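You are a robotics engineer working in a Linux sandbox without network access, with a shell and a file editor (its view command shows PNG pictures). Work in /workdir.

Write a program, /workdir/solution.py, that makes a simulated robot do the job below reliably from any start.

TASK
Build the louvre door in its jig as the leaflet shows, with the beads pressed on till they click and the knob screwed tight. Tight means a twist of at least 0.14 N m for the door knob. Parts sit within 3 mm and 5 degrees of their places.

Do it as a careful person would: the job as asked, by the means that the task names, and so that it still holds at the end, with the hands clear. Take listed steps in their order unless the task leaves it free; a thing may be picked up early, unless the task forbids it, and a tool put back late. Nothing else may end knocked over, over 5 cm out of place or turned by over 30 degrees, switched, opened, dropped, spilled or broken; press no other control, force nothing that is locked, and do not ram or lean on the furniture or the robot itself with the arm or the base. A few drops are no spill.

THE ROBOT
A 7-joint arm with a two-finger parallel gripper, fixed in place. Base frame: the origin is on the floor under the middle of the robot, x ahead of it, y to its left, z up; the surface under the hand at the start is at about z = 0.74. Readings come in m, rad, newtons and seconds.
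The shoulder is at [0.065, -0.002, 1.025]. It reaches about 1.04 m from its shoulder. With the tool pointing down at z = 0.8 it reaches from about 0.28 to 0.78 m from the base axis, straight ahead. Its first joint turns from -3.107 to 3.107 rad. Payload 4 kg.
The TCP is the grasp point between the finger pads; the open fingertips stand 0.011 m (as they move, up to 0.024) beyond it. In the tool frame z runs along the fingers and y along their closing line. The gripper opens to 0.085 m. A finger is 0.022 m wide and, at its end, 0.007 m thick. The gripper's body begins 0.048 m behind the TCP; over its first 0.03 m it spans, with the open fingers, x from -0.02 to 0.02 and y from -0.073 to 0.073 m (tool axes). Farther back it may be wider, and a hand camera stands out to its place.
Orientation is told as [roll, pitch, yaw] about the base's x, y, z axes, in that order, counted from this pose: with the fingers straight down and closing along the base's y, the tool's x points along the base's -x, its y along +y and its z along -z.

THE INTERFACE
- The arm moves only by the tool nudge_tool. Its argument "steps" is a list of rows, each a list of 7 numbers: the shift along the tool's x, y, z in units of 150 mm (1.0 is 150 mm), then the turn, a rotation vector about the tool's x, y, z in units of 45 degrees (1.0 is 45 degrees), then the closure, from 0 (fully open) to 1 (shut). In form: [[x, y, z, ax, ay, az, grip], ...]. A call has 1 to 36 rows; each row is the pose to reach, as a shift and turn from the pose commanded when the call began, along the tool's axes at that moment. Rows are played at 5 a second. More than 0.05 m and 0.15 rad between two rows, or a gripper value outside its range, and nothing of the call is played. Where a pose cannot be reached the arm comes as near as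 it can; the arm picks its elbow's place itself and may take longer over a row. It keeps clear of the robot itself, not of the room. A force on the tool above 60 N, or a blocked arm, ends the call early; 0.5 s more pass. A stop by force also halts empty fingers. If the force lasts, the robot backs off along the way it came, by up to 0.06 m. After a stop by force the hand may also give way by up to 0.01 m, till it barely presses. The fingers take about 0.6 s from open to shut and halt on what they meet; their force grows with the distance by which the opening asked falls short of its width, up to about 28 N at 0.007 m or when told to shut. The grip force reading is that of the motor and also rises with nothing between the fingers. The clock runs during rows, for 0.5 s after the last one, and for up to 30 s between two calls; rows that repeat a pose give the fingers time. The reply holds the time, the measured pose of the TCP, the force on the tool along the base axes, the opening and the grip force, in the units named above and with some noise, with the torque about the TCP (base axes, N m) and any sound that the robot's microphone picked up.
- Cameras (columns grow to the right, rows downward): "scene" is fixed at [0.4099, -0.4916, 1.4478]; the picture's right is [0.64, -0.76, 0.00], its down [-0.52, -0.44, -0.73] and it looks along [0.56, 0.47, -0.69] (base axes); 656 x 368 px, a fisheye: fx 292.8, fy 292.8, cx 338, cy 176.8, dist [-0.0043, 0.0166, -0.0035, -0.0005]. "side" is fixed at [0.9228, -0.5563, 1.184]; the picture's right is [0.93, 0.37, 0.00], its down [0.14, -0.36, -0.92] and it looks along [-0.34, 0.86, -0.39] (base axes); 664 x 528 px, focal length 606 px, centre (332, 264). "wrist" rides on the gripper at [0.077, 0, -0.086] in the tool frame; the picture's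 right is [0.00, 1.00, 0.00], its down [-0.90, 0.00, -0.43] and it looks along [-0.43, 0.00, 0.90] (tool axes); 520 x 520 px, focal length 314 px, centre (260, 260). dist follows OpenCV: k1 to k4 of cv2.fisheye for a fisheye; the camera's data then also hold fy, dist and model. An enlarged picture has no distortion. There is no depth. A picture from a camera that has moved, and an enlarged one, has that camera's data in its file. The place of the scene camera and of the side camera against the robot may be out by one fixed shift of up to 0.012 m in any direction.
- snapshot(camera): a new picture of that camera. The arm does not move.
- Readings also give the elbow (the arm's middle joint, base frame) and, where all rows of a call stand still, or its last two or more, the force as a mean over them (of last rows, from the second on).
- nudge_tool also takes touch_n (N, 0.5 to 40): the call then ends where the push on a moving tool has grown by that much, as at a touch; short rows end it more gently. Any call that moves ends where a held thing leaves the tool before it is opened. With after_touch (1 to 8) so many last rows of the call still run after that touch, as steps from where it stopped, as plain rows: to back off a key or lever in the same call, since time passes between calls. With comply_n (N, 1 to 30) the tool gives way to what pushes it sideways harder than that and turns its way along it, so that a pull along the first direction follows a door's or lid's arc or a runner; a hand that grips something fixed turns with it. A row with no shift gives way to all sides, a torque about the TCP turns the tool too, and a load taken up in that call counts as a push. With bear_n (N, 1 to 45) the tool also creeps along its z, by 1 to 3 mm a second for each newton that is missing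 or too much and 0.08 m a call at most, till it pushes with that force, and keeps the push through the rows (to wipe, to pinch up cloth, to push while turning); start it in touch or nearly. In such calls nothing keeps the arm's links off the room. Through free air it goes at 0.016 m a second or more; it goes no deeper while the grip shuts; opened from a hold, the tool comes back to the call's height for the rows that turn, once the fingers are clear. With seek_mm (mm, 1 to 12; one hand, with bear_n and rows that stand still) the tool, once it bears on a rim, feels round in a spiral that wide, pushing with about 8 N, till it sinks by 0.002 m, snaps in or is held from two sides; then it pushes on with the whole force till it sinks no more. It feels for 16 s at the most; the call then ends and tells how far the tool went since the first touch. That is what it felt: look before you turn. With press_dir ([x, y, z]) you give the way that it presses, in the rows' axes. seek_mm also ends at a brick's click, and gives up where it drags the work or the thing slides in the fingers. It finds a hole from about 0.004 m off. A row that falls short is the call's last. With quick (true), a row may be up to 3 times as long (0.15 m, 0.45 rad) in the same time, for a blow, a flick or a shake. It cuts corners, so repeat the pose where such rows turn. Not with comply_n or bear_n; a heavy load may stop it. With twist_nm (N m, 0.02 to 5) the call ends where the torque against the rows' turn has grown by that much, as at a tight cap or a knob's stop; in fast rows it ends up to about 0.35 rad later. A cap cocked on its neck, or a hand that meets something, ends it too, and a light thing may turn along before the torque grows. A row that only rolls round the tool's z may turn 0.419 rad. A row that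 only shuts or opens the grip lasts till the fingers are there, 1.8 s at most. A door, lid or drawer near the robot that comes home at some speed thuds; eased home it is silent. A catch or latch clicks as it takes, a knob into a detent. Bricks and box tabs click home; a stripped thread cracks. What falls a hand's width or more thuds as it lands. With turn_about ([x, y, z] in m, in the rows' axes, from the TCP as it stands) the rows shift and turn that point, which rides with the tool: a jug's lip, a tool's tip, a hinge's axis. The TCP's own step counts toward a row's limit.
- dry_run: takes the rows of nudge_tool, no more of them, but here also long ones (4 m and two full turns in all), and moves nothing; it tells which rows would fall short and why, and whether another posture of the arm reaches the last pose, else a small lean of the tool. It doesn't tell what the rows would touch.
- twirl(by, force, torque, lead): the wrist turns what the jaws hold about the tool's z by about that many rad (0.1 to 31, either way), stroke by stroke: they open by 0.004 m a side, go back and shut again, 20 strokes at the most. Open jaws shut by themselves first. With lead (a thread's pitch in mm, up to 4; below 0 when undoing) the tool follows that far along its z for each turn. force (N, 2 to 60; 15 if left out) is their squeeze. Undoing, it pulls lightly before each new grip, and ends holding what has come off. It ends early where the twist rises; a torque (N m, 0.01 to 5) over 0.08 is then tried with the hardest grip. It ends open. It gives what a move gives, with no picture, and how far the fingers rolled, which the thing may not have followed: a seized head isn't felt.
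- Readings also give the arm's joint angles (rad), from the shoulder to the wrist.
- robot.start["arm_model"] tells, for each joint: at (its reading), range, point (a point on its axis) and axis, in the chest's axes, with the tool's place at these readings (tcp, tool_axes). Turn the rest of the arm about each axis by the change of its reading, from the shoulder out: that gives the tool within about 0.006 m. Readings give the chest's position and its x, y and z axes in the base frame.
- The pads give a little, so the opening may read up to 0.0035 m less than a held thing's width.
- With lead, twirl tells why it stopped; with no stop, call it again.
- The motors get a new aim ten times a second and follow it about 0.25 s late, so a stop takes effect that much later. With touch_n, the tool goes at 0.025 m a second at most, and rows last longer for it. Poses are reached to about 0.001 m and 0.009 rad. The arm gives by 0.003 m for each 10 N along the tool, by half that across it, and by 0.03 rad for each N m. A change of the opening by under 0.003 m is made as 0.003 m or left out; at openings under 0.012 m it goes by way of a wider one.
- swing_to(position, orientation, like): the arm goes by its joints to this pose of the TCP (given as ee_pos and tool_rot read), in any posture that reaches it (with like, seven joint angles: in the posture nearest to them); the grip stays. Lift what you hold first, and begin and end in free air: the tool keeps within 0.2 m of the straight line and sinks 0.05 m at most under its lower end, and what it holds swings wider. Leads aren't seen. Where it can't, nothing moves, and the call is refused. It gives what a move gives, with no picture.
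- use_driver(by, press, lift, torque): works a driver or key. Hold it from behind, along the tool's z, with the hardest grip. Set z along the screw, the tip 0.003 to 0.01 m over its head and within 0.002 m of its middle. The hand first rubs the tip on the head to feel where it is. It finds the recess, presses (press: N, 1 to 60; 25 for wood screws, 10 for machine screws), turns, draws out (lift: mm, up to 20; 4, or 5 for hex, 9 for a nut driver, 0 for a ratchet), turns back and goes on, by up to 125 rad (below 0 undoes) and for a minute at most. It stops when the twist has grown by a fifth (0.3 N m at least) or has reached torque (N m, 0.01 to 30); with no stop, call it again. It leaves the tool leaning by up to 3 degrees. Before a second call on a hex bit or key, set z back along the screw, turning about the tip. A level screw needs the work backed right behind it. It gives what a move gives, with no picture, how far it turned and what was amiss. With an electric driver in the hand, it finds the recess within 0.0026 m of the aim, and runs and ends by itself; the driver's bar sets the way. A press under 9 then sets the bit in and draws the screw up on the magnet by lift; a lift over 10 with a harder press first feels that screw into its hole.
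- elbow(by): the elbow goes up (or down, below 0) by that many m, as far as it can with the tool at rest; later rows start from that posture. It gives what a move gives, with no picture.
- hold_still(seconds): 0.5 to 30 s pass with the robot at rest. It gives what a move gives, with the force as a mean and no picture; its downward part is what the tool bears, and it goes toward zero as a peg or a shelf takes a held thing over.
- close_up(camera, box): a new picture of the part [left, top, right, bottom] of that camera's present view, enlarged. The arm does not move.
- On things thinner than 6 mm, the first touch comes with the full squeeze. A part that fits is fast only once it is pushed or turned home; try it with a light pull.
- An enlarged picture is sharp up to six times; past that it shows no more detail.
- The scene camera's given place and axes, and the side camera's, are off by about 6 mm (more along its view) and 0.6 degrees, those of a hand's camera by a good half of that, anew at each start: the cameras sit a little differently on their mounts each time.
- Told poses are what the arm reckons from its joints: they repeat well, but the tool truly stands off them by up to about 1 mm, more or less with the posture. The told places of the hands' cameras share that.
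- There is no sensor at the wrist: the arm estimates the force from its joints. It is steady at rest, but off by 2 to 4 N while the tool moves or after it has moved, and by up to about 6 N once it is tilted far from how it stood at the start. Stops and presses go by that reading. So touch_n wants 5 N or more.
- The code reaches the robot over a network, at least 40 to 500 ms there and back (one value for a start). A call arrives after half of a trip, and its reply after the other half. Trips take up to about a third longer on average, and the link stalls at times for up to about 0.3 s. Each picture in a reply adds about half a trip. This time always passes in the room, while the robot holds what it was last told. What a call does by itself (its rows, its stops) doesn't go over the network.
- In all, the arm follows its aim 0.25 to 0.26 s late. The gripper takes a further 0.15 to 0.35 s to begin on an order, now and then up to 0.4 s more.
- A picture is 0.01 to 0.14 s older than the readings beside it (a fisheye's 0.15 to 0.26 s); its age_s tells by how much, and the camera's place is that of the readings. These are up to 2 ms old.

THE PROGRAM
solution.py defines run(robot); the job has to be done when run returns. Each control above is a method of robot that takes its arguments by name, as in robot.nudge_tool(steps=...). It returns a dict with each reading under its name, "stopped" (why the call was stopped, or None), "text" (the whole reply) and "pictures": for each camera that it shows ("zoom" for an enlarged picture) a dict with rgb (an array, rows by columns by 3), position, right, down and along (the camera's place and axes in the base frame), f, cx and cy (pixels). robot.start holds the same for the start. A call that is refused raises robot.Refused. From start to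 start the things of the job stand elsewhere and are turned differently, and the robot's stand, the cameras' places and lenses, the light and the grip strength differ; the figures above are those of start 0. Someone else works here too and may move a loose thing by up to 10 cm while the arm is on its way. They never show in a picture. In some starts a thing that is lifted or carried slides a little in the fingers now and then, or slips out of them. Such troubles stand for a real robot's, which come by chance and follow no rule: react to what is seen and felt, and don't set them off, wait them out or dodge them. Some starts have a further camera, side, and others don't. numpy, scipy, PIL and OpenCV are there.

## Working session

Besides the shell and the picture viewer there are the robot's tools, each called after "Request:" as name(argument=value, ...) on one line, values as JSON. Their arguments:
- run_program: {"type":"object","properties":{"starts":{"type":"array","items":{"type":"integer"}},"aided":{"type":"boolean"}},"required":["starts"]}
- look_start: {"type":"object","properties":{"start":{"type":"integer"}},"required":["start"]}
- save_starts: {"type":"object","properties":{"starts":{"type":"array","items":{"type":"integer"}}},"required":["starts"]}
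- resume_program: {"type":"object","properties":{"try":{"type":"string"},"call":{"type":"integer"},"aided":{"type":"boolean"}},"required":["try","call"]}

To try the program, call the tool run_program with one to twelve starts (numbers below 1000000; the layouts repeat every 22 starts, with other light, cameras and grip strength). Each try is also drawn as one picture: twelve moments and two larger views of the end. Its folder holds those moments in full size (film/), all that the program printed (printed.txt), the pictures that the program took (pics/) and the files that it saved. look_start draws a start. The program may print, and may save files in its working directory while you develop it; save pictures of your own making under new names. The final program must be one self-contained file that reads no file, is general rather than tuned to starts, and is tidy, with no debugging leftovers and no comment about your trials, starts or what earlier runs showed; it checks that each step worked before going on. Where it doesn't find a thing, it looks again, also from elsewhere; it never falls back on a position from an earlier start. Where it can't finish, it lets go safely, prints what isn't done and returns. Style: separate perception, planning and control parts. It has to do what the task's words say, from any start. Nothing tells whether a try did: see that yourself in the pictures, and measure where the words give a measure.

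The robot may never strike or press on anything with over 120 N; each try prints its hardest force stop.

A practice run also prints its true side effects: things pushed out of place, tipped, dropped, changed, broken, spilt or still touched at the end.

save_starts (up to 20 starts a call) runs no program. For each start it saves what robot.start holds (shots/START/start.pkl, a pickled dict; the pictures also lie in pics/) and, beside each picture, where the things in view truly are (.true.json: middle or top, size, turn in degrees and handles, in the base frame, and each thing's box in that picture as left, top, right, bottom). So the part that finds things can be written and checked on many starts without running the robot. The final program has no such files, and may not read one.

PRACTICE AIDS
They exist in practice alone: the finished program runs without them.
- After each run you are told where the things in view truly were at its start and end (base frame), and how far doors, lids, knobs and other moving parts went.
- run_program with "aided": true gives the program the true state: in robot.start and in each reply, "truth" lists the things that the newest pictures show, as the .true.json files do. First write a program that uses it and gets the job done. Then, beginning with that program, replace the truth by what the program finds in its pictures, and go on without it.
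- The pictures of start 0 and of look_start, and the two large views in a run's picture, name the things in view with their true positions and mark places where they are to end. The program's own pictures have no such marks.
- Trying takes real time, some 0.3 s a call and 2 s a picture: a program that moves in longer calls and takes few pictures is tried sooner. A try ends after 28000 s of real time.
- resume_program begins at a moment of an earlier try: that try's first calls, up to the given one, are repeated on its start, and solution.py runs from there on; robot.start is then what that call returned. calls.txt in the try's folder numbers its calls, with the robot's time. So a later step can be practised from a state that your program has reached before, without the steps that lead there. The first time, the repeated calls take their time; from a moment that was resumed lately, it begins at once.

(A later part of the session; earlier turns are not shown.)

```bash
cd /workdir; cat dev/src/24_scene.py dev/src/26_stray.py dev/src/30_planning.py
```

```text
# ---- finding the things on the table -------------------------------------------------

def table_outline(views):
    """The corners of the table top."""
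    plan = PlanView(views, TABLE_Z, (-500, -1300), (1400, 1300))
    green = cv2.morphologyEx((plan.layers['table'] > 0.7).astype(np.uint8), cv2.MORPH_OPEN, np.ones((5, 5)))
    count, labels, stats, _ = cv2.connectedComponentsWithStats(cv2.dilate(green, np.ones((9, 9))))
    if count < 2:
        raise Setback('the table is not in view')
    top = plan.places((labels == 1 + stats[1:, cv2.CC_STAT_AREA].argmax()) & (green > 0))
    return cv2.boxPoints(cv2.minAreaRect(top.astype(np.float32))).astype(float)


def search(views, pattern, count, table, known=(), near=None, radius=300):
    """Level poses at which these pictures show the pattern on the table, leaving out what is known."""
    low, high = table.min(0) - 40, table.max(0) + 40
    if near is not None:
        low, high = near[:2] - radius, near[:2] + radius
    plan = PlanView(views, TABLE_Z + pattern.height, low, high, [t for t in known if t.shape is LEAFLET])
    within = np.zeros(plan.layers['seen'].shape, np.uint8)
    View.paint(within, plan.cells(table + 0.06 * (table.mean(0) - table)))
    for thing in known:
        if thing.shape is not LEAFLET:
            plan.erase(thing)
    return [pose for _, pose in plan.find(pattern, count, within > 0)]


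def has_gone(view, thing):
    """Whether the picture shows bare table where this part was lying."""
    pattern = PATTERNS[thing.shape]
    points = apply(thing.pose, np.pad(pattern.zones[0][2], ((0, 0), (0, 1))))
    points[:, 2] = TABLE_Z + pattern.height
    pixels = view.project(points)[None]
    return np.mean(view.sample(pixels, view.materials[..., 0].copy()) * (view.sample(pixels, view.hidden, 1) == 0)) > 0.12


def shows_table(view):
    """Whether the green table top shows in the middle third of the picture."""
    return is_green(np.array_split(log_colour(view), 3, axis=1)[1]).mean() > 0.06


def clutter(views, table, known):
    """Places on the table that are neither bare nor taken up by a known thing."""
    plans = [PlanView([view], TABLE_Z, table.min(0), table.max(0)) for view in views]
    taken = np.max([plan.layers['table'] for plan in plans], axis=0) < 0.5
    places = plans[0].places(cv2.erode(taken.astype(np.uint8), np.ones((5, 5))), 4)
    for thing in known:
        local = apply(inv(thing.pose), np.c_[places, np.full(len(places), TABLE_Z)])
        places = places[((local < thing.shape.low - 12) | (local > thing.shape.high + 12))[:, :2].any(1)]
    return places


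def ways_to_lie(shape, pose):
    """What a part may be that a pattern has found at this level pose."""
    if shape in STILES:
        return [Thing(stile, pose @ shift(x) @ turn(z=yaw)) for stile in STILES for yaw in (0, 180) for x in (-4, 4)]
    if shape is BEAD:
        return [Thing(shape, pose @ shift(0, 4 * sin(roll), z - 12) @ turn(x=roll))
                for z, roll in ((12, 0), (7, 0), (7, BEAD_ROLL), (7, -BEAD_ROLL))]
    if shape in (KNOB, BLOCK):
        return [Thing(shape, pose @ shift(x, y)) for x, y in ((0, 0), *ring(4, 4))]
    return [Thing(shape, pose)]
# ---- finding a part that may lie anyhow ----------------------------------------------

DIRECTIONS = 12                         # into how many classes the directions of edges are sorted


def render(view, things):
    """For each pixel: how deep the table or these things lie along the view, and a colour for the face seen there."""
    rays = view.rays(np.dstack(np.indices(view.hidden.shape)[::-1]))
    depth = (view.pose[2, 3] - TABLE_Z) / np.maximum(-rays @ view.pose[2, :3], 0.1)
    faces, palette = np.zeros(rays.shape, np.float32), np.random.default_rng(0)
    for thing in things:
        camera = inv(thing.pose) @ view.pose
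        for piece, planes in zip(thing.shape.pieces, thing.shape.planes):
            mask = np.zeros(depth.shape, np.uint8)
            View.paint(mask, view.project(apply(thing.pose, piece)))
            where = np.nonzero(mask)
            slopes = rays[where] @ (planes[:, :3] @ camera[:3, :3]).T
            entries = np.where(slopes < 0, (planes @ camera[:, 3]) / np.maximum(-slopes, 1e-9), 0)
            nearer = entries.max(1) < depth[where] - 0.2
            where = where[0][nearer], where[1][nearer]
            depth[where] = entries.max(1)[nearer]
            faces[where] = (palette.uniform(0, 255, 3) + 90 * planes[:, :3])[entries.argmax(1)[nearer]]
    return np.float32(depth * (view.hidden == 0)), faces


def direction_class(vectors):
    return np.round(np.arctan2(vectors[..., 1], vectors[..., 0]) / np.pi * DIRECTIONS).astype(int) % DIRECTIONS


def thin_edges(image):
    """For each pixel: the strength of the edge through it, or 0, and that edge's direction."""
    smooth = cv2.GaussianBlur(image, (0, 0), 1)
    slopes = np.stack([cv2.Sobel(smooth, -1, 1, 0), cv2.Sobel(smooth, -1, 0, 1)], axis=-1)
    slope = np.take_along_axis(slopes, norm(slopes).argmax(2)[..., None, None], 2)[:, :, 0]
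    ridges = cv2.Canny(*(np.int16(16 * slope[..., k]) for k in range(2)), 50, 50, L2gradient=True) > 0
    return ridges * norm(norm(slopes)) / (80 + abs(smooth).mean(2) / 2), slope[..., ::-1] * (1, -1)


def edge_distances(edges, classes):
    """For each class of direction and each pixel, the distance (quarter pixels) to such an edge."""
    alike = [edges & ((classes - k + 1) % DIRECTIONS < 3) for k in range(DIRECTIONS)]
    return np.array([np.minimum(4 * cv2.distanceTransform(np.uint8(~mask), cv2.DIST_L2, 3), 255) for mask in alike], np.uint8)


def attitudes(angles):
    return Rotation.from_euler('ZYX', angles, degrees=True)


class Sketch:
    """A part taken as a plain bar along x with an oblong or round section; the knob as a ball.

    A placing of it is six numbers: its middle's position, its yaw, its pitch and its roll.
    """

    def __init__(self, shape):
        corners = np.vstack(shape.solids)
        self.round, self.ball = shape in (PEG, KNOB), shape is KNOB
        self.frame = shift(z=18 if self.ball else corners[:, 2].max() / 2) @ turn(y=-90 * self.round)
        self.size = np.full(3, 15.0) if self.ball else apply(inv(self.frame), corners).max(0)
        # Rows of the outline: how far a point lies along the axis, over the end and aside; then the same for its tangent.
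        half = [(0, x, y, 0, -y, x) for x, y in ring(1, 20)[:10]] if self.ball else (
            [(x, 0, 1, 1, 0, 0) for x in np.linspace(-0.95, 0.95, 8)] + [(1, 0.7, y, 0, 0, 1) for y in (-0.5, 0, 0.5)])
        self.rim = np.vstack([half, np.negative(half)])
        self.inside = self.rim[::2, :3] * (0.9, 0.6, 0.6)

    def spans(self, centres, axes, eye):
        """For each placing, how its outline reaches along the axis, over an end and aside when seen from the eye."""
        def farthest(directions):
            local = np.einsum('nij,ni->nj', axes, directions) * (self.ball, 1, 1)
            local = local / (norm(local)[:, None] + 1e-9) if self.round else np.sign(local)
            return np.einsum('nij,nj->ni', axes, local * self.size)

        across = np.cross(axes[..., 0], centres - eye)
        return np.stack([self.size[0] * axes[..., 0], farthest(np.cross(centres - eye, across)), farthest(across)], axis=1)


class Clues:
    """The edges within some area that the known things do not account for in a picture, and where it has a part's colour."""

    def __init__(self, view, shape, known, within):
        self.view = view
        view.depth, faces = render(view, known)
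        expected, directions = thin_edges(faces)
        accounted = edge_distances(expected > 0.2, direction_class(directions))
        self.strength, self.directions = thin_edges(view.rgb.astype(np.float32))
        classes = direction_class(self.directions)
        spots = apply(view.pose, view.rays(np.dstack(np.indices(classes.shape)[::-1])) * view.depth[..., None])
        in_area = within(spots) & (view.covered([thing for thing in known if thing.shape is LEAFLET]) == 0)
        self.strength *= in_area & (np.take_along_axis(accounted, classes[None], 0)[0] > 8)
        self.distances = [edge_distances(self.strength > least, classes) for least in (0.3, 0.8)]
        shares = dict(zip(MATERIALS, np.moveaxis(view.materials, 2, 0)))
        self.colour = np.maximum(shares['pine'], 0.6 * shares['dark wood'])
        if shape in (PEG, BEAD, KNOB):
            self.colour = cv2.dilate(shares['brass'], np.ones((9, 9))) if shape is KNOB else shares['dark wood']

    def guesses(self, sketch, count, random):
        """Placings that would each account for a bit of edge."""
        weights = np.minimum(self.strength, 1.5).astype(float) * cv2.dilate(self.colour, np.ones((5, 5))) + 1e-9
        rows, columns = np.unravel_index(random.choice(weights.size, count, p=weights.ravel() / weights.sum()), weights.shape)
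        rays = self.view.rays(np.c_[columns, rows])
        points = apply(self.view.pose, rays * (self.view.depth[rows, columns] - random.uniform(0, 45, count))[:, None])
        across = np.cross(rays, np.c_[self.directions[rows, columns], np.zeros(count)]) @ self.view.pose[:3, :3].T
        angles = np.c_[heading(across.T) + 90 + random.normal(0, 2, count),
                       random.normal(0, 1, count) * random.choice((0, 6, 2000 / sketch.size[0]), count, p=(0.4, 0.4, 0.2)),
                       random.choice((0, 90), count) + random.normal(0, 30, count) * random.integers(2, size=count)]
        sides = np.c_[random.uniform(-1, 1, count), random.choice((-1, 1), (count, 2))] * sketch.size
        return np.c_[points + attitudes(angles).apply(sides), angles]

    def scores(self, sketch, centres, axes, tolerance):
        """For each placing: the share of its outline in view, and the share that is borne out."""
        view, count = self.view, len(sketch.rim)
        spans = sketch.spans(centres, axes, view.pose[:3, 3]) @ view.pose[:3, :3]
        points = apply(inv(view.pose), centres)[:, None] + np.vstack([sketch.rim[:, :3], sketch.inside]) @ spans
        pixels = view.pixels(points)
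        columns, rows = np.moveaxis(np.clip(pixels.round(), 0, len(view.depth) - 1).astype(int), 2, 0)
        seen = points[..., 2] < view.depth[rows, columns] + 2 + tolerance
        classes = direction_class(view.pixels(points[:, :count] + 0.1 * sketch.rim[:, 3:] @ spans) - pixels[:, :count])
        spread = 4 + 4 * tolerance * view.scale(centres)[:, None]
        edges = sum(ramp(distances[classes, rows[:, :count], columns[:, :count]], spread, 0) for distances in self.distances) / 2
        colour = (self.colour[rows, columns] * seen)[:, count:].sum(1) / (seen[:, count:].sum(1) + 0.1)
        return seen[:, :count].mean(1), (edges * seen[:, :count]).mean(1) * (0.2 + 0.8 * colour)


def spread_out(placings, cell, most):
    """The placings without those that come after the first few in their cell of space."""
    counts, kept = collections.Counter(), []
    for key in map(tuple, (placings[:, :3] / cell).round().tolist()):
        counts[key] += 1
        kept.append(counts[key] <= most)
    return placings[kept]


ROLLS = [turn(x=roll) for roll in range(0, 360, 30)]
LOOKALIKES = {**dict.fromkeys(STILES, [roll @ turn(z=yaw) for roll in ROLLS for yaw in (0, 180)]),
              RAIL: ROLLS, BEAD: ROLLS, SLAT: ROLLS[:6], PEG: ROLLS[:1],
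              KNOB: [turn(), turn(z=180), *(roll @ turn(z=75) for roll in ROLLS)]}


class Hunt:
    """The search for a part in some pictures, among the known things.

    `seats` are poses in slots and holes, into which it may have slid; `within` tells which points are worth a look.
    """

    def __init__(self, views, shape, known, seats, within):
        self.views, self.shape, self.known, self.seats, self.sketch = views, shape, known, seats, Sketch(shape)
        self.clues = [Clues(view, shape, known, within) for view in views]
        self.random = np.random.default_rng(0)

    def scores(self, centres, axes, tolerance):
        seen, borne_out = np.sum([clue.scores(self.sketch, centres, axes, tolerance) for clue in self.clues], axis=0)
        return borne_out / (seen + 1.5)

    def score(self, pose):
        pose = pose @ self.sketch.frame
        return self.scores(pose[None, :3, 3], pose[None, :3, :3], 1)[0]

    def likeliest(self):
        """Rough poses at a few places, the best first, found by varying the better of many guesses again and again."""
        placings = np.vstack([clue.guesses(self.sketch, 5000, self.random) for clue in self.clues])
        for tolerance, each in ((6, 80), (5, 60), (4, 40), (3, 30), (2.5, 20), (2, 12), (1.5, 8), (1.2, 6), (1, 4), (1, 1)):
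            placings = placings[np.argsort(-self.scores(placings[:, :3], attitudes(placings[:, 3:]).as_matrix(), tolerance))]
            best = spread_out(spread_out(placings, 1.5 * tolerance, 1), 50, each)[:5 * each]
            placings = np.vstack([best, self.varied(best[np.arange(8000) % len(best)], tolerance)])
        poses = [frame(placing[:3], attitudes(placing[3:] * (not self.sketch.ball)).as_matrix()) @ inv(self.sketch.frame)
                 for placing in best]
        return sorted(poses + self.seats, key=self.score, reverse=True)

    def varied(self, placings, tolerance):
        steps = self.random.normal(0, tolerance, placings.shape) * self.random.integers(2, size=placings.shape)
        swing = np.degrees(1 / self.sketch.size[0])
        return placings + np.c_[attitudes(placings[:, 3:] * (1, 1, 0)).apply(steps[:, :3] * (2, 0.5, 1)),
                                steps[:, 3:] * (0.7 * swing, 1.5 * swing, 5)]

    def fits(self, pose):
        """Exact poses near a rough one, for each way of lying that has much the same outline."""
        middle, swing = self.sketch.frame, 3 if self.sketch.ball else np.degrees(2.5 / self.sketch.size[0])
        whole = Shape(self.shape.name, self.shape.pieces, self.shape.spots, self.shape.notches)
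        freedom = (2, 2, 2, 0.01 if self.sketch.round else 6, swing, swing)
        return [Fit(self.views, whole, pose @ middle @ other @ inv(middle), freedom, 5 if self.sketch.ball else 3.5, pivot=middle)
                for other in LOOKALIKES[self.shape]]

    def find(self):
        """The best (merit, pose). A round part is so turned that its y is level."""
        surface, best = self.shape.surface(), (0, None)
        for pose in self.likeliest()[:4]:
            if self.score(pose) < best[0] - 1.05:
                break
            for fit in self.fits(pose):
                seated = any(Thing(self.shape, fit.pose).aligned_with(seat, 20, 20) for seat in self.seats)
                room = clearance(apply(fit.pose, surface), self.known)
                doubt = 0 if seated else ramp(room, -1.5, -12) + ramp(room, 2.5, 25)
                merit = self.score(fit.pose) + fit.support() + 0.3 * fit.support(NOTCH, SPOT) - 0.4 * doubt
                if merit > best[0]:
                    best = merit, fit.pose @ turn(z=heading(fit.pose[2]) if self.sketch.round else 0)
        return best
# ======================================================================================
# Planning
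# ======================================================================================

SHOULDER = np.array([60.0, 0.0, 1025.0])
UPPER_ARM, FOREARM, HAND = 420.8, 314.3, 309.5
DOWNWARD = turn(x=180)                  # the tool pointing down, its camera towards +x


def polar(pose):
    """A pose as azimuth, radius and height about the shoulder, the tool's lean (two numbers) and its twist."""
    away = pose[:3, 3] - SHOULDER
    axes = turn(z=-heading(away)) @ frame(axes=pose[:3, :3])
    hinge = np.cross((0, 0, -1), axes[:3, 2])
    lean = hinge / max(norm(hinge), 1e-9) * np.degrees(np.arctan2(norm(hinge), -axes[2, 2]))
    return np.array([heading(away), norm(away[:2]), pose[2, 3], *lean[:2], heading((turn(*-lean) @ axes)[:2, 0])])


def from_polar(values):
    azimuth, radius, height, lean_x, lean_y, twist = values
    return (shift(*SHOULDER[:2]) @ turn(z=azimuth) @ shift(radius, 0, height)
            @ turn(lean_x, lean_y) @ turn(z=twist) @ DOWNWARD)


def reachable(pose, slack=6.0):
    """Whether the arm gets there with its elbow up and no joint at its end."""
    wrist = pose[:3, 3] - HAND * pose[:3, 2] - SHOULDER
    distance = norm(wrist)
    if not 270 < distance < UPPER_ARM + FOREARM - slack or norm(wrist[:2]) < 215:
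        return False
    bend = np.arccos((FOREARM ** 2 + distance ** 2 - UPPER_ARM ** 2) / (2 * FOREARM * distance))
    forearm = turn(z=heading(wrist)) @ turn(y=np.degrees(bend - np.arcsin(wrist[2] / distance)))
    return forearm[:3, 0] @ pose[:3, 2] > np.cos(np.radians(114 - slack / 3)) and abs(polar(pose)[5]) < 150


def steps_between(start, end, length, angle):
    step = difference(start, end)
    return max(norm(step[:3]) / length, norm(step[3:]) / angle)


def straight(start, end, length, angle=5.0):
    """Poses along the straight way, without its start."""
    count = max(1, int(np.ceil(steps_between(start, end, length, angle))))
    return [start @ offset(difference(start, end) * k / count) for k in range(1, count + 1)]


def sweep(stations, length=42.0, angle=6.5):
    """Poses along the way through these polar stations, starting and ending gently."""
    fine = [a + (b - a) * t for a, b in zip(stations, stations[1:]) for t in np.arange(10) / 10] + [stations[-1]]
    poses = [from_polar(values) for values in fine]
    way = np.cumsum([0] + [steps_between(a, b, length, angle) + 1e-6 for a, b in zip(poses, poses[1:])])
    count = int(np.ceil(way[-1])) + 2
    pace = np.minimum(np.minimum(np.arange(1, count + 1), np.arange(count, 0, -1)) / 3 + 1 / 6, 1)
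    marks = np.cumsum(pace) / pace.sum() * way[-1]
    return [from_polar([np.interp(mark, way, column) for column in np.array(fine).T]) for mark in marks]


class World:
    """What is known to stand on the table."""

    def __init__(self):
        self.things = []
        self.fitted = {}                # those that are in the door, by their places
        self.table = None               # the corners of its top
        self.clutter = None             # places on it where something unknown stands

    def all(self, *shapes):
        return [thing for thing in self.things if thing.shape in shapes]

    def loose(self, *shapes):
        return [thing for thing in self.all(*shapes) if thing not in self.fitted.values()]

    def add(self, shape, pose):
        self.things.append(Thing(shape, pose))
        return self.things[-1]

    def others(self, thing):
        return [other for other in self.things if other is not thing]

    def seats(self, thing):
        """The poses in slots and holes that are free for this part."""
        poses = [holder.pose @ place for shape, part, places in SEATS if part is thing.shape
                 for holder in self.all(shape) for place in places]
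        return [pose for pose in poses
                if not any(other.aligned_with(pose, 15, 20) for other in self.others(thing) if other.shape is thing.shape)]

    def crowding(self, points, thing):
        """The share of these points that lie at the table's edge or in other things than this one."""
        taken = [other.shape.distance(apply(inv(other.pose), points)) < 0 for other in self.others(thing)]
        return np.any(taken + [inside(self.table, points) < 15], axis=0).mean()

    def bare(self, points):
        """How far these points keep from the table's edge and from the clutter, seen from above."""
        margin = inside(self.table, points).min()
        return min(margin, cKDTree(self.clutter).query(points[:, :2])[0].min()) if margin > 0 else margin

    def clearance(self, points, ignore=(), floor=TABLE_Z):
        return clearance(points, [thing for thing in self.things if thing not in ignore], floor)

    def route(self, start, twist, goal, body, laden):
        """The lowest clear way for these points of the tool frame; `twist` is the last joint's angle.

        A laden hand keeps away from the table's edge if it can.
        """
        first, last = polar(start), polar(goal)
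        first[5] = twist + wrap(first[5] - twist)
        room = [self.clearance(apply(pose, body)) for pose in (start, goal)]
        if room[1] < 1:
            raise Setback('the place to go to is taken')
        ways = [[first, last]]
        for lean, rise, radius in itertools.product((1, 0.5, 0), (0, 25, 60, 120, 200, 300), (1000, 620, 520, 420, 330)):
            top = max(first[2], last[2]) + rise
            turning = [np.r_[end[0], min(end[1], radius), top, lean * end[3:5], end[5]] for end in (first, last)]
            ways.append([first, *turning, last])
        for detours in np.random.default_rng(0).uniform(-1, 1, (200, 2, 6)) * (12, 160, 80, 0, 0, 20) + (0, -90, 80, 0, 0, 0):
            ways.append([first, *([first, last] + detours), last])
        inset = min(120, *inside(self.table, np.array([start[:3, 3], goal[:3, 3]]))) - 10 if laden else None
        for (margin, wary), stations in itertools.product(((14, laden), (6, laden), (2, False)), ways):
            needed, poses = min(margin, min(room) - 1.5), sweep(stations, 20, 4)
            if wary and inside(self.table, np.array(poses)[:, :3, 3]).min() < inset:
                continue
            if all((abs(first[5]) > 145 or reachable(pose, 1)) and self.clearance(apply(pose, body)) >= needed for pose in poses):
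                return sweep(stations)
        raise Setback('no clear way')

    def viewpoint(self, target, distance, yaw, gap, lean=0.0, slant=10.0, tilt=0.0):
        """A clear tool pose from which the camera sees the target, `slant` degrees off the tool's axis."""
        azimuth = heading(target - SHOULDER)
        for more, farther, aside in itertools.product((0, 8, 16, 24, 32, 42, 52), (0, 50), (0, 180, 90, -90)):
            axes = turn(z=azimuth) @ turn(y=-lean - more) @ turn(z=yaw + aside - azimuth) @ turn(y=tilt) @ DOWNWARD
            ray = (distance + farther) * np.array([-np.sin(np.radians(slant)), 0, np.cos(np.radians(slant))])
            pose = shift(*target) @ axes @ shift(*-(ray + CAMERA_MOUNT[:3, 3]))
            if reachable(pose, 12) and self.clearance(apply(pose, hand_points(gap))) > 18:
                return pose
        raise Setback('no place to look from')
```

```bash
cd /workdir; cat dev/src/32_grips.py dev/src/40_control.py
```

```text
# ---- grips ---------------------------------------------------------------------------

class Hold:
    """How a kind of part is taken. The best values come first in each list."""

    def __init__(self, places, lows, plays, lift, yaws=(0, 180), pitches=(0, 10, 20)):
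        self.places = places            # along the part
        self.lows = lows                # height of the fingertips over its underside
        self.plays = plays              # by how much the fingers open wider than the part
        self.lift, self.yaws, self.pitches = lift, yaws, pitches

    def grips(self, rough, lean):
        """(cost, arguments of Grip), the cheapest first.

        Rough grips only serve to move a part to a better spot; they roll by `lean` where they can.
        """
        def either(*sizes):
            return sorted({sign * size for size in sizes for sign in (1, -1)})

        leans, best = itertools.product(either(*self.pitches), [0], [0]), self.pitches[0]
        if rough:
            leans, best = itertools.product(either(*range(0, 71, 10)), either(0, 8, 16, 24), either(0, 12, 24)), 0
        options = itertools.product(self.places, self.lows, self.plays, self.yaws, leans)
        return sorted((abs(place) / 30 + self.lows.index(low) + 0.5 * self.plays.index(play) + abs(abs(pitch) - best) / 12
                       + abs(roll - lean) / 5 + abs(skew) / 8, (place, low, play, yaw, pitch, roll, skew))
                      for place, low, play, yaw, (pitch, roll, skew) in options)


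ALL_ROUND = tuple(range(0, 360, 45))
HOLDS = {**dict.fromkeys(STILES, Hold((0, -20, 20, -40, 40, -65, 65), (14, 6, 23), (20, 12, 5, 30), 45)),
         RAIL: Hold((0, -25, 25, -50, 50, -70, 70), (14, 6, 23), (20, 10, 5, 32), 45),
         PEG: Hold((0,), (30,), (14, 8), 35, ALL_ROUND),
         SLAT: Hold((0, -15, 15, -30, 30), (21,), (9, 7, 4), 40),
         BEAD: Hold((-28, 28, -50, 50, -75, 75, -100, 100), (1.5, 3), (16, 9, 28, 5), 30),
         KNOB: Hold((0,), (10,), (20, 10, 5), 30, ALL_ROUND, [0])}
# The same for a part that lies on its side or upside down.
FALLEN_HOLDS = {**dict.fromkeys((*STILES, RAIL), Hold((0, -25, 25, -50, 50), (23, 30), (14, 8, 4), 45)),
                PEG: Hold((5, -5, 0, 7.5, -7.5), (0.7, 1.4, 2.1), (14, 8, 4), 35, pitches=(45, 55, 35)),
                SLAT: Hold((0, -15, 15, -30, 30, -50, 50), (0.7, 1.4, 2.1), (14, 8, 4), 40),
                BEAD: Hold((-28, 28, -50, 50, -75, 75), (16, 1.5), (16, 9), 30),
                KNOB: Hold((0,), (3, 7), (20, 10, 5), 30, pitches=(45, 55, 35))}
BACK_OFF = 50.0                         # how far from a grip the hand stops for a last look
LEAST_ROOM = 0.6                        # between the fingers and anything else
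LEAD = 45.0                             # from how far a part is brought to its goal, at the most


class Stance:
    """A part taken as standing on one of its sides, with a frame under its middle: z upward, y across the fingers."""

    def __init__(self, shape, pose, turning, shaky=False):
        self.shape, self.pose, self.shaky = shape, pose, shaky
        corners = apply(inv(turning), np.vstack(shape.pieces if shaky else shape.solids))
        low, high = corners.min(0), corners.max(0)
        self.attitude = shift(*-(low + high)[:2] / 2, -low[2]) @ inv(turning)       # the part's pose in that frame
        self.width, self.height = (high - low)[1:]
        self.upright = self.attitude[2, 2] > 0.4
        self.hold = (HOLDS if self.upright else FALLEN_HOLDS)[shape]


def stances(thing):
    """The ways to regard a part for a grip, the most level one first. A bead that rests on its pins is shaky."""
    shape, pose = thing.shape, thing.pose
    if shape is BEAD and pose[2, 2] > 0.5 and (pose[2, 2] < 0.97 or pose[2, 3] < TABLE_Z + 9.5):
        return [Stance(shape, pose, turn(x=-heading(pose[2, [2, 1]])), shaky=True)]
    poses, turnings = [pose], [turn(x=angle) for angle in (0, 90, 180, 270)]
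    if shape in (PEG, KNOB):
        turnings = [turn(), turn(y=90), turn(y=180) if shape is KNOB else turn(y=90) @ turn(z=90)]
    if shape in (PEG, SLAT):
        poses = [twin for twin in (pose, pose @ shift(z=shape.high[2]) @ turn(x=180)) if twin[2, 2] > -0.5]
    sides = sorted(itertools.product(poses, turnings), key=lambda side: -np.dot(*side)[2, 2].round(2))
    return [Stance(shape, *side) for side in sides if np.dot(*side)[2, 2] > 0.55]


class Grip:
    """A way to take a part: the tool's pose in the part's frame, and the opening to come in with."""

    def __init__(self, stance, place, low, play, yaw, pitch, roll, skew):
        self.stance, self.play, self.opening = stance, play, stance.width + play
        axes = turn(x=roll) @ turn(z=yaw + skew) @ turn(y=pitch) @ DOWNWARD
        self.upper_tip = low + stance.width * abs(axes[2, 1])
        middle = (low + self.upper_tip) / 2 + 11 * abs(axes[2, 0])
        tool = shift(place, 0, middle) @ axes @ shift(z=-fingertip(stance.width))
        self.pose = inv(stance.attitude) @ tool
        self.grasp = inv(tool) @ shift(place) @ turn(z=skew) @ shift(-place) @ stance.attitude      # the part in the shut hand
        self.lift = apply(inv(tool), (0, 0, stance.hold.lift)) - inv(tool)[:3, 3]                   # in the tool frame

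    def room(self, world, thing):
        """How clear of everything the hand keeps on its way into this grip; 0 where it cannot get there."""
        tool, hand, room = self.stance.pose @ self.pose, hand_points(self.opening), 50.0
        for points in (hand_points(self.stance.width), *(hand - (0, 0, back) for back in (0, 12, 25, BACK_OFF))):
            room = min(room, world.clearance(apply(tool, points), [thing]))
            if room < LEAST_ROOM or self.upper_tip > 0.8 * self.stance.height:
                return 0
        within_reach = reachable(tool) and reachable(tool @ shift(*self.lift), 2) and reachable(tool @ shift(z=-BACK_OFF))
        return within_reach * min(room, thing.shape.distance(apply(self.pose, hand)).min())

    def serves(self, world, thing, goal, rough):
        """Whether the hand can bring the part to this pose."""
        there = goal @ inv(self.grasp)
        before = [shift(z=25) @ there, there @ shift(z=-BACK_OFF)] if rough else [goal @ shift(z=LEAD) @ inv(self.grasp)]
        hand = hand_points(self.opening if rough else self.stance.width)
        return all(map(reachable, [there, *before])) and world.clearance(apply(there, hand), [thing]) >= 0


def choose_grip(world, thing, goals=None):
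    """The best (grip, goal) for a part; goals(stance) lists (cost, pose). Without goals, it is to go to a better spot."""
    rough, best = goals is None, (np.inf, None, None)
    for stance in [stance for stance in stances(thing) if rough or not stance.shaky]:
        options = sorted(spots(world, thing, stance) if rough else goals(stance), key=lambda option: option[0])
        for cost, arguments in stance.hold.grips(rough, wrap(heading(stance.attitude[1:3, 1]), 90) / 2):
            if not options or cost + options[0][0] > best[0]:
                break
            grip = Grip(stance, *arguments)
            room = grip.room(world, thing)
            if room < LEAST_ROOM:
                continue
            cost += 3 * ramp(room, 5, 1) + (polar(stance.pose @ grip.pose)[5] / 110) ** 2
            for extra, goal in options:
                total = cost + extra + (polar(goal @ inv(grip.grasp))[5] / 110) ** 2
                if total < best[0] and grip.serves(world, thing, goal, rough):
                    best = (total, grip, goal)
    return best[1:]


def spots(world, thing, stance):
    """(cost, pose) for setting a part down where it is easier to take, tipped towards upright if it has to fall over."""
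    shape, attitude = thing.shape, stance.attitude
    if shape in (*STILES, RAIL, BEAD) and not stance.upright:
        attitude = turn(x=-np.copysign(55, attitude[2, 1])) @ attitude
    if shape is KNOB and attitude[2, 2] < -0.5:
        attitude = turn(y=90) @ attitude
    attitude = shift(z=-apply(attitude, np.vstack(shape.pieces))[:, 2].min()) @ attitude
    body, options = apply(attitude, shape.skin()), []
    if shape is BEAD:
        places = [(abs(y) / 24, rest.pose @ shift(0, y, 12.2)) for rest in world.all(REST) for y in (0, 24, -24)]
    else:
        places = [(abs(radius - 620) / 60 + abs(twist) / 45, shift(*SHOULDER[:2], TABLE_Z) @ turn(z=azimuth) @ shift(radius) @ turn(z=twist))
                  for azimuth, radius, twist in grid(range(-80, 101, 6), range(460, 701, 60), range(-90, 91, 30))]
    for cost, place in places:
        outline = apply(place, body)
        if shape is BEAD:
            room = 4 + world.clearance(outline, [thing, *world.all(REST)], floor=0)
        else:
            room = min(world.clearance(outline, [thing], floor=0), world.bare(outline))
        if room > 12:
            options.append((cost + 5.5 * ramp(room, 45, 12), place))
    return [(cost, place @ turn(z=yaw) @ attitude)
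            for cost, place in sorted(options, key=lambda option: option[0])[:20] for yaw in (0, 180)]


def choose_drag(world, thing):
    """Poses of the shut hand, from and to, that drag a part which cannot be gripped to where it has more room."""
    body, yaw = apply(thing.pose, thing.shape.surface()), heading(np.dot(thing.pose, inv(stances(thing)[0].attitude))[:3, 0])
    halo = (body[::len(body) // 20, None] * (1, 1, 0) + np.c_[ring(14, 6), np.full(6, body[:, 2].min() + 2)]).reshape(-1, 3)
    halo = np.vstack([halo + (0, 0, rise) for rise in (0, 13, 26)])
    allowed, shifts = min(world.clearance(body, [thing], floor=0), 0) - 2, []
    for direction in np.arange(yaw, yaw + 360, 3):
        for distance in range(10, 270, 10):
            way = shift(*distance * turn(z=direction)[:3, 0])
            if world.clearance(apply(way, body), [thing], floor=0) < allowed:
                break
            if distance % 30 == 0:
                shifts.append((world.crowding(apply(way, halo), thing) + distance / 4000, way))
    hands = []
    for along, across, twist in grid((0, 20, -20, 45, -45), (0, 5, -5), (0, 90, 180, 270)):
        place = shift(*thing.middle) @ turn(z=yaw) @ shift(along, across)
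        local = apply(inv(place), body)
        under = local[(abs(local[:, :2]) < 7).all(1), 2]
        hands += [place @ shift(z=under.max()) @ turn(z=twist) @ DOWNWARD @ shift(z=-fingertip(0))] if len(under) else []
    for (_, way), hand in itertools.product(sorted(shifts, key=lambda option: option[0])[:25], hands):
        if all(reachable(pose) and world.clearance(apply(pose, hand_points(0)), [thing]) > LEAST_ROOM
               for pose in [hand, *straight(hand, way @ hand, 10)]):
            return hand, way @ hand
    raise Setback(f'no way to take the {thing.shape.name}')
# ======================================================================================
# Control
# ======================================================================================

class Arm:
    """Moves the tool to poses in the base frame, as the hand camera tells that frame."""

    def __init__(self, robot):
        self.robot, self.reply = robot, robot.start
        self.optics = Optics()
        self.bias = np.zeros(3)                 # what the camera's account adds to the tool's position
        self.accounts = []                      # for each picture, the tool's pose as read and as the camera tells it
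        self.aim = self.pose                    # the pose last commanded
        self.closure = 1 - min(self.gap / FULL_GAP, 1)
        self.held = None                        # the part in the hand, with its pose in the tool frame
        self.heard = ''                         # the sounds since this was last cleared

    @property
    def pose(self):
        axes = Rotation.from_euler('xyz', self.reply['tool_rot']).as_matrix() @ np.diag([-1, 1, -1])
        return frame(1000 * np.asarray(self.reply['ee_pos']) + self.bias, axes)

    @property
    def gap(self):
        return 1000 * self.reply['finger_gap']

    @property
    def force(self):
        return np.asarray(self.reply.get('mean force', self.reply['force']), float)

    @property
    def twist(self):
        return np.degrees(self.reply['joint angles'][6])

    def call(self, control, **arguments):
        try:
            reply = getattr(self.robot, control)(**arguments)
        except self.robot.Refused as refusal:
            raise Setback(f'the robot has refused: {refusal}') from refusal
        self.heard += str(reply.get('heard', ''))
        if 'ee_pos' in reply:
            self.reply = reply
        if self.held and (self.gap < 2.5 or 'left the tool' in str(reply.get('stopped'))):
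            lost, self.held, self.aim = self.held, None, self.pose
            raise Dropped(lost.shape.name, apply(self.pose, lost.position))
        return reply

    def rows(self, poses):
        return [[*map(float, difference(self.aim, pose) / (150, 150, 150, 45, 45, 45)), float(self.closure)]
                for pose in poses]

    def play(self, poses, rest=1, **options):
        """Goes through the poses; False where the robot has stopped before the last of them."""
        poses = list(poses) + [poses[-1]] * rest
        while poses:
            count = 1
            while count < min(36, len(poses)) and norm(difference(self.aim, poses[count])[3:]) < 130:
                count += 1
            self.call('nudge_tool', steps=self.rows(poses[:count]), **options)
            if self.reply['stopped'] or 'out of reach' in self.reply['text']:
                self.aim = self.stopping_place([self.aim] + poses[:count])
                return False
            self.aim, poses = poses[count - 1], poses[count:]
        return True

    def stopping_place(self, poses):
        """The pose that stays commanded after a call through these poses has been cut short."""
        row = re.search(r'row (\d+)', self.reply['stopped'] or '')
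        if not row or "row's line" not in self.reply['stopped']:
            return self.pose
        end = min(int(row[1]), len(poses) - 1)
        while end > 1 and steps_between(poses[end - 1], poses[end], 0.1, 0.1) < 1:
            end -= 1
        step, gone = difference(poses[end - 1], poses[end]), difference(poses[end - 1], self.pose)
        return poses[end - 1] @ offset(step * (gone[:3] @ step[:3]) / max(step[:3] @ step[:3], 0.01))

    def line(self, goal, step=20.0, rest=1, **options):
        return self.play(straight(self.aim, goal, step), rest, **options)

    def touch(self, *goals, force=7.0, step=3.0):
        """Goes slowly through these poses; True where it has met something on the way."""
        legs = zip((self.aim, *goals), goals)
        return not self.play([pose for a, b in legs for pose in straight(a, b, step, 1.5)], touch_n=force)

    def bear(self, force, towards=None, **options):
        """Pushes straight down with this force, on the spot or on the way towards a pose; begins in touch."""
        poses = [self.aim] * 12 if towards is None else [self.aim] * 3 + straight(self.aim, towards, 4)
        self.play(poses, bear_n=force, press_dir=[float(-v) for v in self.aim[2, :3]], **options)
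        self.aim = self.pose

    def twirl(self, angle):
        """Turns a thing on a thread of a millimetre's pitch, up to a twist safely over the 0.14 N m that count as tight."""
        reply = self.call('twirl', by=angle, force=25, torque=0.2, lead=float(np.sign(angle)))
        self.aim = self.pose
        return reply

    def travel(self, world, goal):
        """Goes to a pose by a clear way."""
        body = hand_points(self.gap)
        if self.held:
            body = np.vstack([body, apply(self.held.pose, self.held.shape.skin())])
        if not self.play(world.route(self.aim, self.twist, goal, body, bool(self.held)), rest=2):
            raise Setback('the arm was stopped on its way')
        self.arrive(goal)

    def arrive(self, goal):
        """In free air, makes good what the tool's pose differs from the one thought to be commanded."""
        for _ in range(3):
            if steps_between(self.aim, self.pose, 1.1, 0.6) < 1:
                self.aim = self.aim @ offset(difference(self.aim, self.pose) / 4)
                return
            self.aim = self.pose
            if norm(self.force) > 15 or not self.line(goal, 5, rest=2):
                break
        if steps_between(self.aim, self.pose, 3, 1.5) > 1 or steps_between(self.aim, goal, 1, 1) > 1:
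            raise Setback('the arm has not got there')

    def withdraw(self, goal):
        """Goes straight out of a contact, to a pose in free air."""
        self.line(goal, 12, rest=2)
        self.arrive(goal)

    def set_gap(self, gap):
        self.closure = float(np.clip(1 - gap / FULL_GAP, 0, 1))
        self.play([self.aim], rest=3)

    def look(self):
        view = View(self.call('snapshot', camera='wrist')['pictures']['wrist'], self.gap, self.optics)
        self.accounts.append((shift(*-self.bias) @ self.pose, view.told @ inv(CAMERA_MOUNT)))
        bias, displacement = reconcile(self.accounts)
        self.aim, self.bias = shift(*bias - self.bias) @ self.aim, bias
        self.optics.mount = shift(*displacement) @ CAMERA_MOUNT
        return view

    def close_up(self, view, points, margin=12.0):
        """An enlarged picture of these points; `view` is a whole picture from the present pose."""
        points = np.atleast_2d(points)
        pixels, size = view.project(points), view.rgb.shape[0]
        half = np.clip(np.ptp(pixels, axis=0).max() / 2 + margin * view.scale(points).max(), size / 12, size / 2)
        middle = np.clip((pixels.min(0) + pixels.max(0)) / 2, half, size - half)
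        corner, side = np.floor(middle - half).astype(int), int(2 * half)
        reply = self.call('close_up', camera='wrist', box=[int(v) for v in (*corner, *(corner + side))])
        return View(reply['pictures']['zoom'], self.gap, self.optics)
```

```bash
cd /workdir; cat dev/src/50_lookout.py dev/src/52_handler.py
```

```text
# ======================================================================================
# The job: looking
# ======================================================================================

LYING = (6, 6, 0.03, 0.005, 0.005, 3)   # how far a first guess may be off, for a thing that lies flat
KIT = (((RACK,), 1), (STILES, 2), ((RAIL,), 2), ((BEAD,), 2), ((BLOCK,), 1), ((REST,), 1), ((KNOB,), 1))
LEAST_MERIT, SURE_MERIT = 1.0, 1.25     # of a find in a hunt


def close_range(shape):
    """The distance from which a thing fills the picture."""
    return 2.4 * max(shape.high[0], 80)


class Lookout:
    """Moves the camera about and keeps the world up to date."""

    def __init__(self, arm, world):
        self.arm, self.world = arm, world
        self.surveys = 0

    def look_from(self, pose):
        self.arm.travel(self.world, pose)
        return self.arm.look()

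    def look_at(self, target, distance, yaw=None, **options):
        yaw = heading(target - SHOULDER) if yaw is None else yaw
        return self.look_from(self.world.viewpoint(target, distance, yaw, self.arm.gap, **options))

    def look_round(self, target, distance):
        """Pictures of one spot from four sides."""
        outward = heading(target - SHOULDER)
        return [self.look_at(target, distance, outward + aside, slant=slant, tilt=tilt)
                for aside, slant, tilt in ((90, 12, 10), (0, 14, 0), (0, 2, -26), (-90, 12, 10))]

    def survey(self):
        """Pictures of the whole table, from an inner and an outer ring about the robot; other ones each time."""
        first, views, azimuths = np.clip(polar(self.arm.aim)[0], -70, 70) + 13 * (self.surveys % 3), [], []
        self.surveys += 1
        for way in (np.arange(first, 125, 30), np.arange(first - 30, -125, -30)):
            for azimuth in way:
                views.append(self.look_from(from_polar([azimuth, 410, 1150, 0, -10, 0])))
                if shows_table(views[-1]):
                    azimuths.append(azimuth)
                elif azimuths:
                    break
        for azimuth in sorted(azimuths):
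            views.append(self.look_from(from_polar([azimuth, 600, 1130, 0, -33, 0])))
        return views

    def find_the_kit(self):
        """Finds the table and what stands on it; returns the jig's pose."""
        world, views = self.world, self.survey()
        self.arm.optics.table_colour = table_colour(views)
        if self.arm.optics.table_colour is None:
            raise Setback('the table is not in view')
        world.table = table_outline(views)
        world.things = [Thing(LEAFLET, pose) for pose in search(views, LEAFLET_PATTERN, 1, world.table)]
        found = search(views, JIG_PATTERN, 1, world.table, world.things)
        if not found:
            raise Setback('the jig is not in view')
        facing_away = found[0][:3, 1] @ (found[0][:3, 3] - SHOULDER) > 0
        jig = self.gauge(found[0] @ shift(z=BOARD) @ turn(z=0 if facing_away else 180))
        world.add(JIG, jig)
        world.add(FENCES, jig)
        if not self.take_stock(views):
            self.take_stock(self.survey())
        return jig

    def gauge(self, jig):
        """Calibrates the camera on the empty jig; returns the jig's exact pose."""
        yaw = heading(jig[:3, 1])
        views = [self.look_at(apply(jig, (x, y, 10)), distance, yaw + more, lean=lean, slant=slant)
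                 for x, y, distance, more, lean, slant in ((0, 70, 330, 0, 22, 10), (-158, 100, 160, 90, 0, 10),
                                                           (0, 0, 330, 90, 0, 20), (0, 0, 400, 0, 0, 8),
                                                           (158, -100, 150, 0, 0, 10), (0, 0, 330, -90, 0, 20))]
        jig, error = calibrate(views, jig)
        if error > 0.6:
            self.arm.optics.mount_error = np.eye(4)
            raise Setback('the jig cannot be made out')
        return jig

    def take_stock(self, views):
        """Adds what a survey shows of the things that are still missing; True if none is missing then."""
        world = self.world
        for (shape, *alike), count in KIT:
            for pose in self.matches(views, shape, count - len(world.all(shape, *alike)), world.things):
                holder = world.add(shape, pose)
                part, places = CONTENTS.get(shape, (None, ()))
                for place in places:
                    world.add(part, holder.pose @ place)
        world.clutter = clutter(views, world.table, world.things)
        return all(len(world.all(*shapes)) == count for shapes, count in KIT)

    def matches(self, views, shape, count, known, near=None):
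        """Rough poses of things of this shape; a bead is taken to be as high as on its rest."""
        poses = search(views, PATTERNS[shape], count, self.world.table, known, near)
        return [pose @ shift(z=12 if shape is BEAD else 0) for pose in poses]

    def nearest_match(self, view, thing, unsure):
        """The rough pose at which a picture shows the thing, leaving out all but the `unsure` things."""
        known = [other for other in self.world.things if other not in unsure]
        poses = self.matches([view], thing.shape, 2, known, thing.position)
        return min(poses, key=lambda pose: norm(pose[:3, 3] - thing.position), default=None)

    def locate(self, thing):
        """Corrects the pose of a loose part."""
        if thing.astray or not self.recognise(thing):
            thing.astray = True
            self.hunt(thing)

    def recognise(self, thing):
        """Looks for a thing that lies flat near its last place; corrects its pose and those of moved neighbours."""
        world = self.world
        for distance, aside in ((close_range(thing.shape), 0), (400, 0), (close_range(thing.shape), 60)):
            view = self.look_at(thing.position, distance, heading(thing.position - SHOULDER) + aside, slant=12)
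            moved = [other for other in world.loose(*STILES, RAIL, BEAD, KNOB)
                     if other is not thing and not other.astray and has_gone(view, other)]
            pose = self.nearest_match(view, thing, [thing, *moved, *(world.loose(PEG) if thing.shape is BLOCK else ())])
            if pose is not None and self.make_out(view, thing, pose):
                while moved:
                    pose = self.nearest_match(view, moved[-1], moved)
                    neighbour = moved.pop()
                    neighbour.pose = neighbour.pose if pose is None else pose
                return True
        return False

    def hunt(self, thing):
        """Finds a part that may lie anyhow: round its last place, or else on the whole table."""
        arm, world, shape = self.arm, self.world, thing.shape
        last = np.r_[thing.middle[:2], TABLE_Z + 25]

        def search_in(views, centre, radius):
            return Hunt(views, shape, world.others(thing), world.seats(thing), lambda points: (
                (inside(world.table, points) > -30) & (norm((points - centre)[..., :2]) < radius + shape.high[0])))

        arm.set_gap(arm.gap + 10)
        arm.line(shift(z=40) @ arm.aim, 10)
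        arm.set_gap(0)
        for radius in (230, np.inf):
            views = self.survey() if radius == np.inf else self.look_round(last, max(close_range(shape), 300))
            finds = []
            for rough in search_in(views, last, radius).likeliest()[:3]:
                middle = apply(rough, shape.middle)
                finds.append(search_in(self.look_round(middle, close_range(shape)), middle, 40).find())
                if finds[-1][0] > SURE_MERIT:
                    break
            merit, pose = max(finds, key=lambda find: find[0])
            if merit > LEAST_MERIT:
                thing.pose = pose
                return
        raise Setback(f'the {shape.name} is not to be seen')

    def make_out(self, view, thing, pose):
        """Gives the thing the exact pose near this rough one; False where the pictures do not bear it out."""
        views, freedom = [view], LYING
        if thing.shape is BEAD:
            outward = heading(pose[:3, 3] - SHOULDER)
            across = outward + wrap(heading(pose[:3, 0]) + 90 - outward, 180)
            views = [self.look_at(pose[:3, 3], 240, across, slant=slant, tilt=tilt) for slant, tilt in ((22, 0), (-4, -18))]
            freedom = (4, 4, 0.02, 0.05, 0.01, 2)
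        if thing.shape is KNOB:
            views = [self.arm.close_up(view, pose[:3, 3], margin=50)]
        guesses = [guess for guess in ways_to_lie(thing.shape, pose) if guess.shape.name not in self.world.fitted]
        fit = best_fit(views, guesses, freedom, screens=self.world.all(LEAFLET))
        if fit.support() < 0.55 or fit.shape in (*STILES, RAIL) and fit.support(NOTCH, SPOT) < 0.6:
            return False
        thing.shape, thing.pose = fit.shape, fit.pose
        return True

    def locate_pegs(self):
        """Takes a close look at the peg block, and sets the pegs in its holes."""
        block = self.world.all(BLOCK)[0]
        self.recognise(block)
        for peg, place in zip(self.world.all(PEG), CONTENTS[BLOCK][1]):
            peg.pose = block.pose @ place
# ======================================================================================
# The job: taking, carrying and leaving parts
# ======================================================================================

IN_HAND = (3, 0.3, 2, 0.4, 3, 0.3)      # how far a part may sit off its planned place in the hand
GAUGED = (3, 0.3, 0.05, 0.1, 0.01, 0.3)  # the same once its height and pitch have been felt
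UNTILTED = (3, 1, 2, 0.01, 0.01, 0.01)  # the same for a part whose tilt does not show


class Handler:
    """Takes parts up, brings them somewhere and lets go of them."""

    def __init__(self, arm, world, lookout):
        self.arm, self.world, self.lookout = arm, world, lookout
        self.taken = None               # the part last taken, at the pose where it lay
        self.grip = None                # how it was taken

    @property
    def part_pose(self):
        return self.arm.pose @ self.arm.held.pose

    def tool_for(self, part_pose):
        return part_pose @ inv(self.arm.held.pose)

    def fetch(self, thing, goals):
        """Takes a part so that it can be set at one of its goals, and returns that one; moves it first if need be."""
        for _ in range(5):
            grip, goal = choose_grip(self.world, thing, goals)
            if grip:
                self.take(thing, grip)
                return goal
            grip, spot = choose_grip(self.world, thing)
            if grip:
                self.take(thing, grip)
                self.leave(spot)
            elif thing.tries > 1:
                self.drag(thing)
            else:
                break
            self.lookout.locate(thing)
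        raise Setback(f'no way to take the {thing.shape.name}')

    def drag(self, thing):
        """Draws a part out of a tight place with the shut fingertips on its top."""
        arm, (start, end) = self.arm, choose_drag(self.world, thing)
        arm.set_gap(0)
        arm.travel(self.world, shift(z=25) @ start)
        thing.astray = True
        if arm.touch(shift(z=-12) @ start, force=6):
            arm.bear(5, end @ inv(start) @ arm.aim)
            thing.pose = shift(*(arm.aim - start)[:2, 3]) @ thing.pose
        arm.withdraw(shift(z=40) @ arm.aim)

    def last_look(self, thing):
        """Checks from just over a part that it still lies as it did, and corrects its pose."""
        views, freedom, base = [self.arm.look()], (3, 3, 0.2, 0.05, 0.05, 1.5), inv(self.grip.stance.attitude)
        if thing.shape in (PEG, KNOB):
            views.append(self.arm.close_up(views[0], apply(thing.pose, np.vstack(thing.shape.solids))))
        if thing.shape in (PEG, KNOB) and self.grip.stance.upright:
            freedom = (1, 1, 0.05, 1.5, 1.5, 0.001) if thing.shape is PEG else (2, 2, 0.05, 0.05, 0.05, 0.001)
        if thing.shape is PEG or thing.astray:
            for view in views:
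                view.depth, _ = render(view, self.world.others(thing))
        guesses = [thing.pose @ base @ shift(x, y) @ inv(base) for x, y in ((0, 0), *ring(4, 4))]
        fit = first_good_fit(views, thing.shape, guesses, freedom, screens=self.world.all(LEAFLET), pivot=base)
        if fit.support() < 0.6:
            raise Setback(f'the {thing.shape.name} is no longer where it was')
        thing.pose = fit.pose

    def take(self, thing, grip):
        arm, shape, self.grip = self.arm, thing.shape, grip
        thing.pose = grip.stance.pose
        arm.set_gap(grip.opening)
        arm.travel(self.world, thing.pose @ grip.pose @ shift(z=-BACK_OFF))
        try:
            self.last_look(thing)
        finally:
            thing.astray |= shape not in PATTERNS
        tool = thing.pose @ grip.pose
        if arm.touch(tool @ shift(z=20 - BACK_OFF), tool, force=9, step=5) or difference(tool, arm.pose)[2] < -2.5:
            arm.withdraw(tool @ shift(z=-BACK_OFF))
            raise Setback(f'something is in the way at the {shape.name}')
        arm.set_gap(0)
        if not -3 < arm.gap - grip.stance.width < 6:
            arm.set_gap(grip.opening)
            arm.withdraw(tool @ shift(z=-BACK_OFF))
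            raise Setback(f'the fingers have missed the {shape.name}')
        self.world.things.remove(thing)
        self.taken, arm.held = thing, Thing(shape, grip.grasp)
        arm.line(arm.aim @ shift(*grip.lift), 8)

    def lose(self, position):
        """Notes that the part has fallen from this position."""
        self.taken.pose, self.taken.astray = shift(*position[:2], TABLE_Z) @ turn(z=heading(self.arm.aim[:3, 1]) + 90), True
        self.world.things.append(self.taken)

    def hover(self, part_pose, *marks, freedom=IN_HAND):
        """Brings the part to a pose and checks its place in the hand; returns pictures, with close-ups of the marks."""
        arm = self.arm
        arm.travel(self.world, self.tool_for(part_pose))
        views = [arm.look()]
        views += [arm.close_up(views[0], points) for points in marks]
        base = inv(self.grip.stance.attitude)
        pivot = base @ shift(*inv(arm.held.pose @ base)[:3, 3] - (0, 0, 12))
        slips = grid((0, 5, 10) if freedom[2] > 1 else [0], (0, -5, 5, -10, 10) if freedom[4] > 1 else [0])
        guesses = [views[0].hand @ arm.held.pose @ pivot @ shift(z=-down) @ turn(y=pitch) @ inv(pivot) for down, pitch in slips]
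        best = first_good_fit(views, arm.held.shape, guesses, freedom, pivot=pivot)
        if best.support() < 0.5:
            raise Setback(f'the {arm.held.shape.name} does not sit as it should in the fingers')
        arm.held.pose = inv(views[0].hand) @ best.pose
        return views

    def stand_on(self, place):
        """Stands the part on a level surface for a moment, which levels it in the fingers and tells its height there."""
        arm, attitude = self.arm, self.grip.stance.attitude
        arm.travel(self.world, self.tool_for(shift(z=18) @ place @ attitude))
        touched = arm.touch(self.tool_for(shift(z=-12) @ place @ attitude), force=8)
        step = difference(place, self.part_pose @ inv(attitude))
        if touched:
            arm.held.pose = inv(arm.pose) @ place @ offset(step * (1, 1, 0, 1, 0, 1)) @ attitude
        arm.line(shift(z=15) @ arm.aim)
        if not touched:
            raise Setback(f'the {arm.held.shape.name} does not sit as it should in the fingers')

    def hand_over(self):
        """Counts the part among the things on the table again, as astray until it has been checked."""
        thing = self.taken
        thing.pose, thing.astray, self.arm.held = self.part_pose, True, None
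        self.world.things.append(thing)
        return thing

    def let_go(self, play=12, rise=BACK_OFF):
        """Opens the hand and draws it back."""
        arm, thing = self.arm, self.hand_over()
        arm.set_gap(arm.gap + play)
        arm.withdraw(arm.aim @ shift(z=-rise))
        return thing

    def leave(self, spot):
        """Sets the part down."""
        arm, astray = self.arm, self.taken.astray
        arm.travel(self.world, self.tool_for(shift(z=25) @ spot))
        arm.touch(self.tool_for(shift(z=-35) @ spot), force=6)
        self.let_go(self.grip.play).astray = astray

    def upright_at(self, point, gap):
        """The tool pointing down, turned as it is now, with its fingertips at this point."""
        return shift(*point) @ turn(z=heading(self.arm.aim[:3, 1]) + 90) @ DOWNWARD @ shift(z=-fingertip(gap))

    def press(self, point, force, over=25):
        """Presses on a point with the shut fingertips, coming from `over` it; returns how far above it they end."""
        arm, tool = self.arm, self.upright_at(point, 0)
        arm.set_gap(0)
        arm.travel(self.world, shift(z=over) @ tool)
        if arm.touch(shift(z=-12) @ tool) and force:
            arm.bear(force)
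        height = arm.pose[2, 3] - tool[2, 3]
        arm.withdraw(shift(z=over) @ tool)
        return height
```

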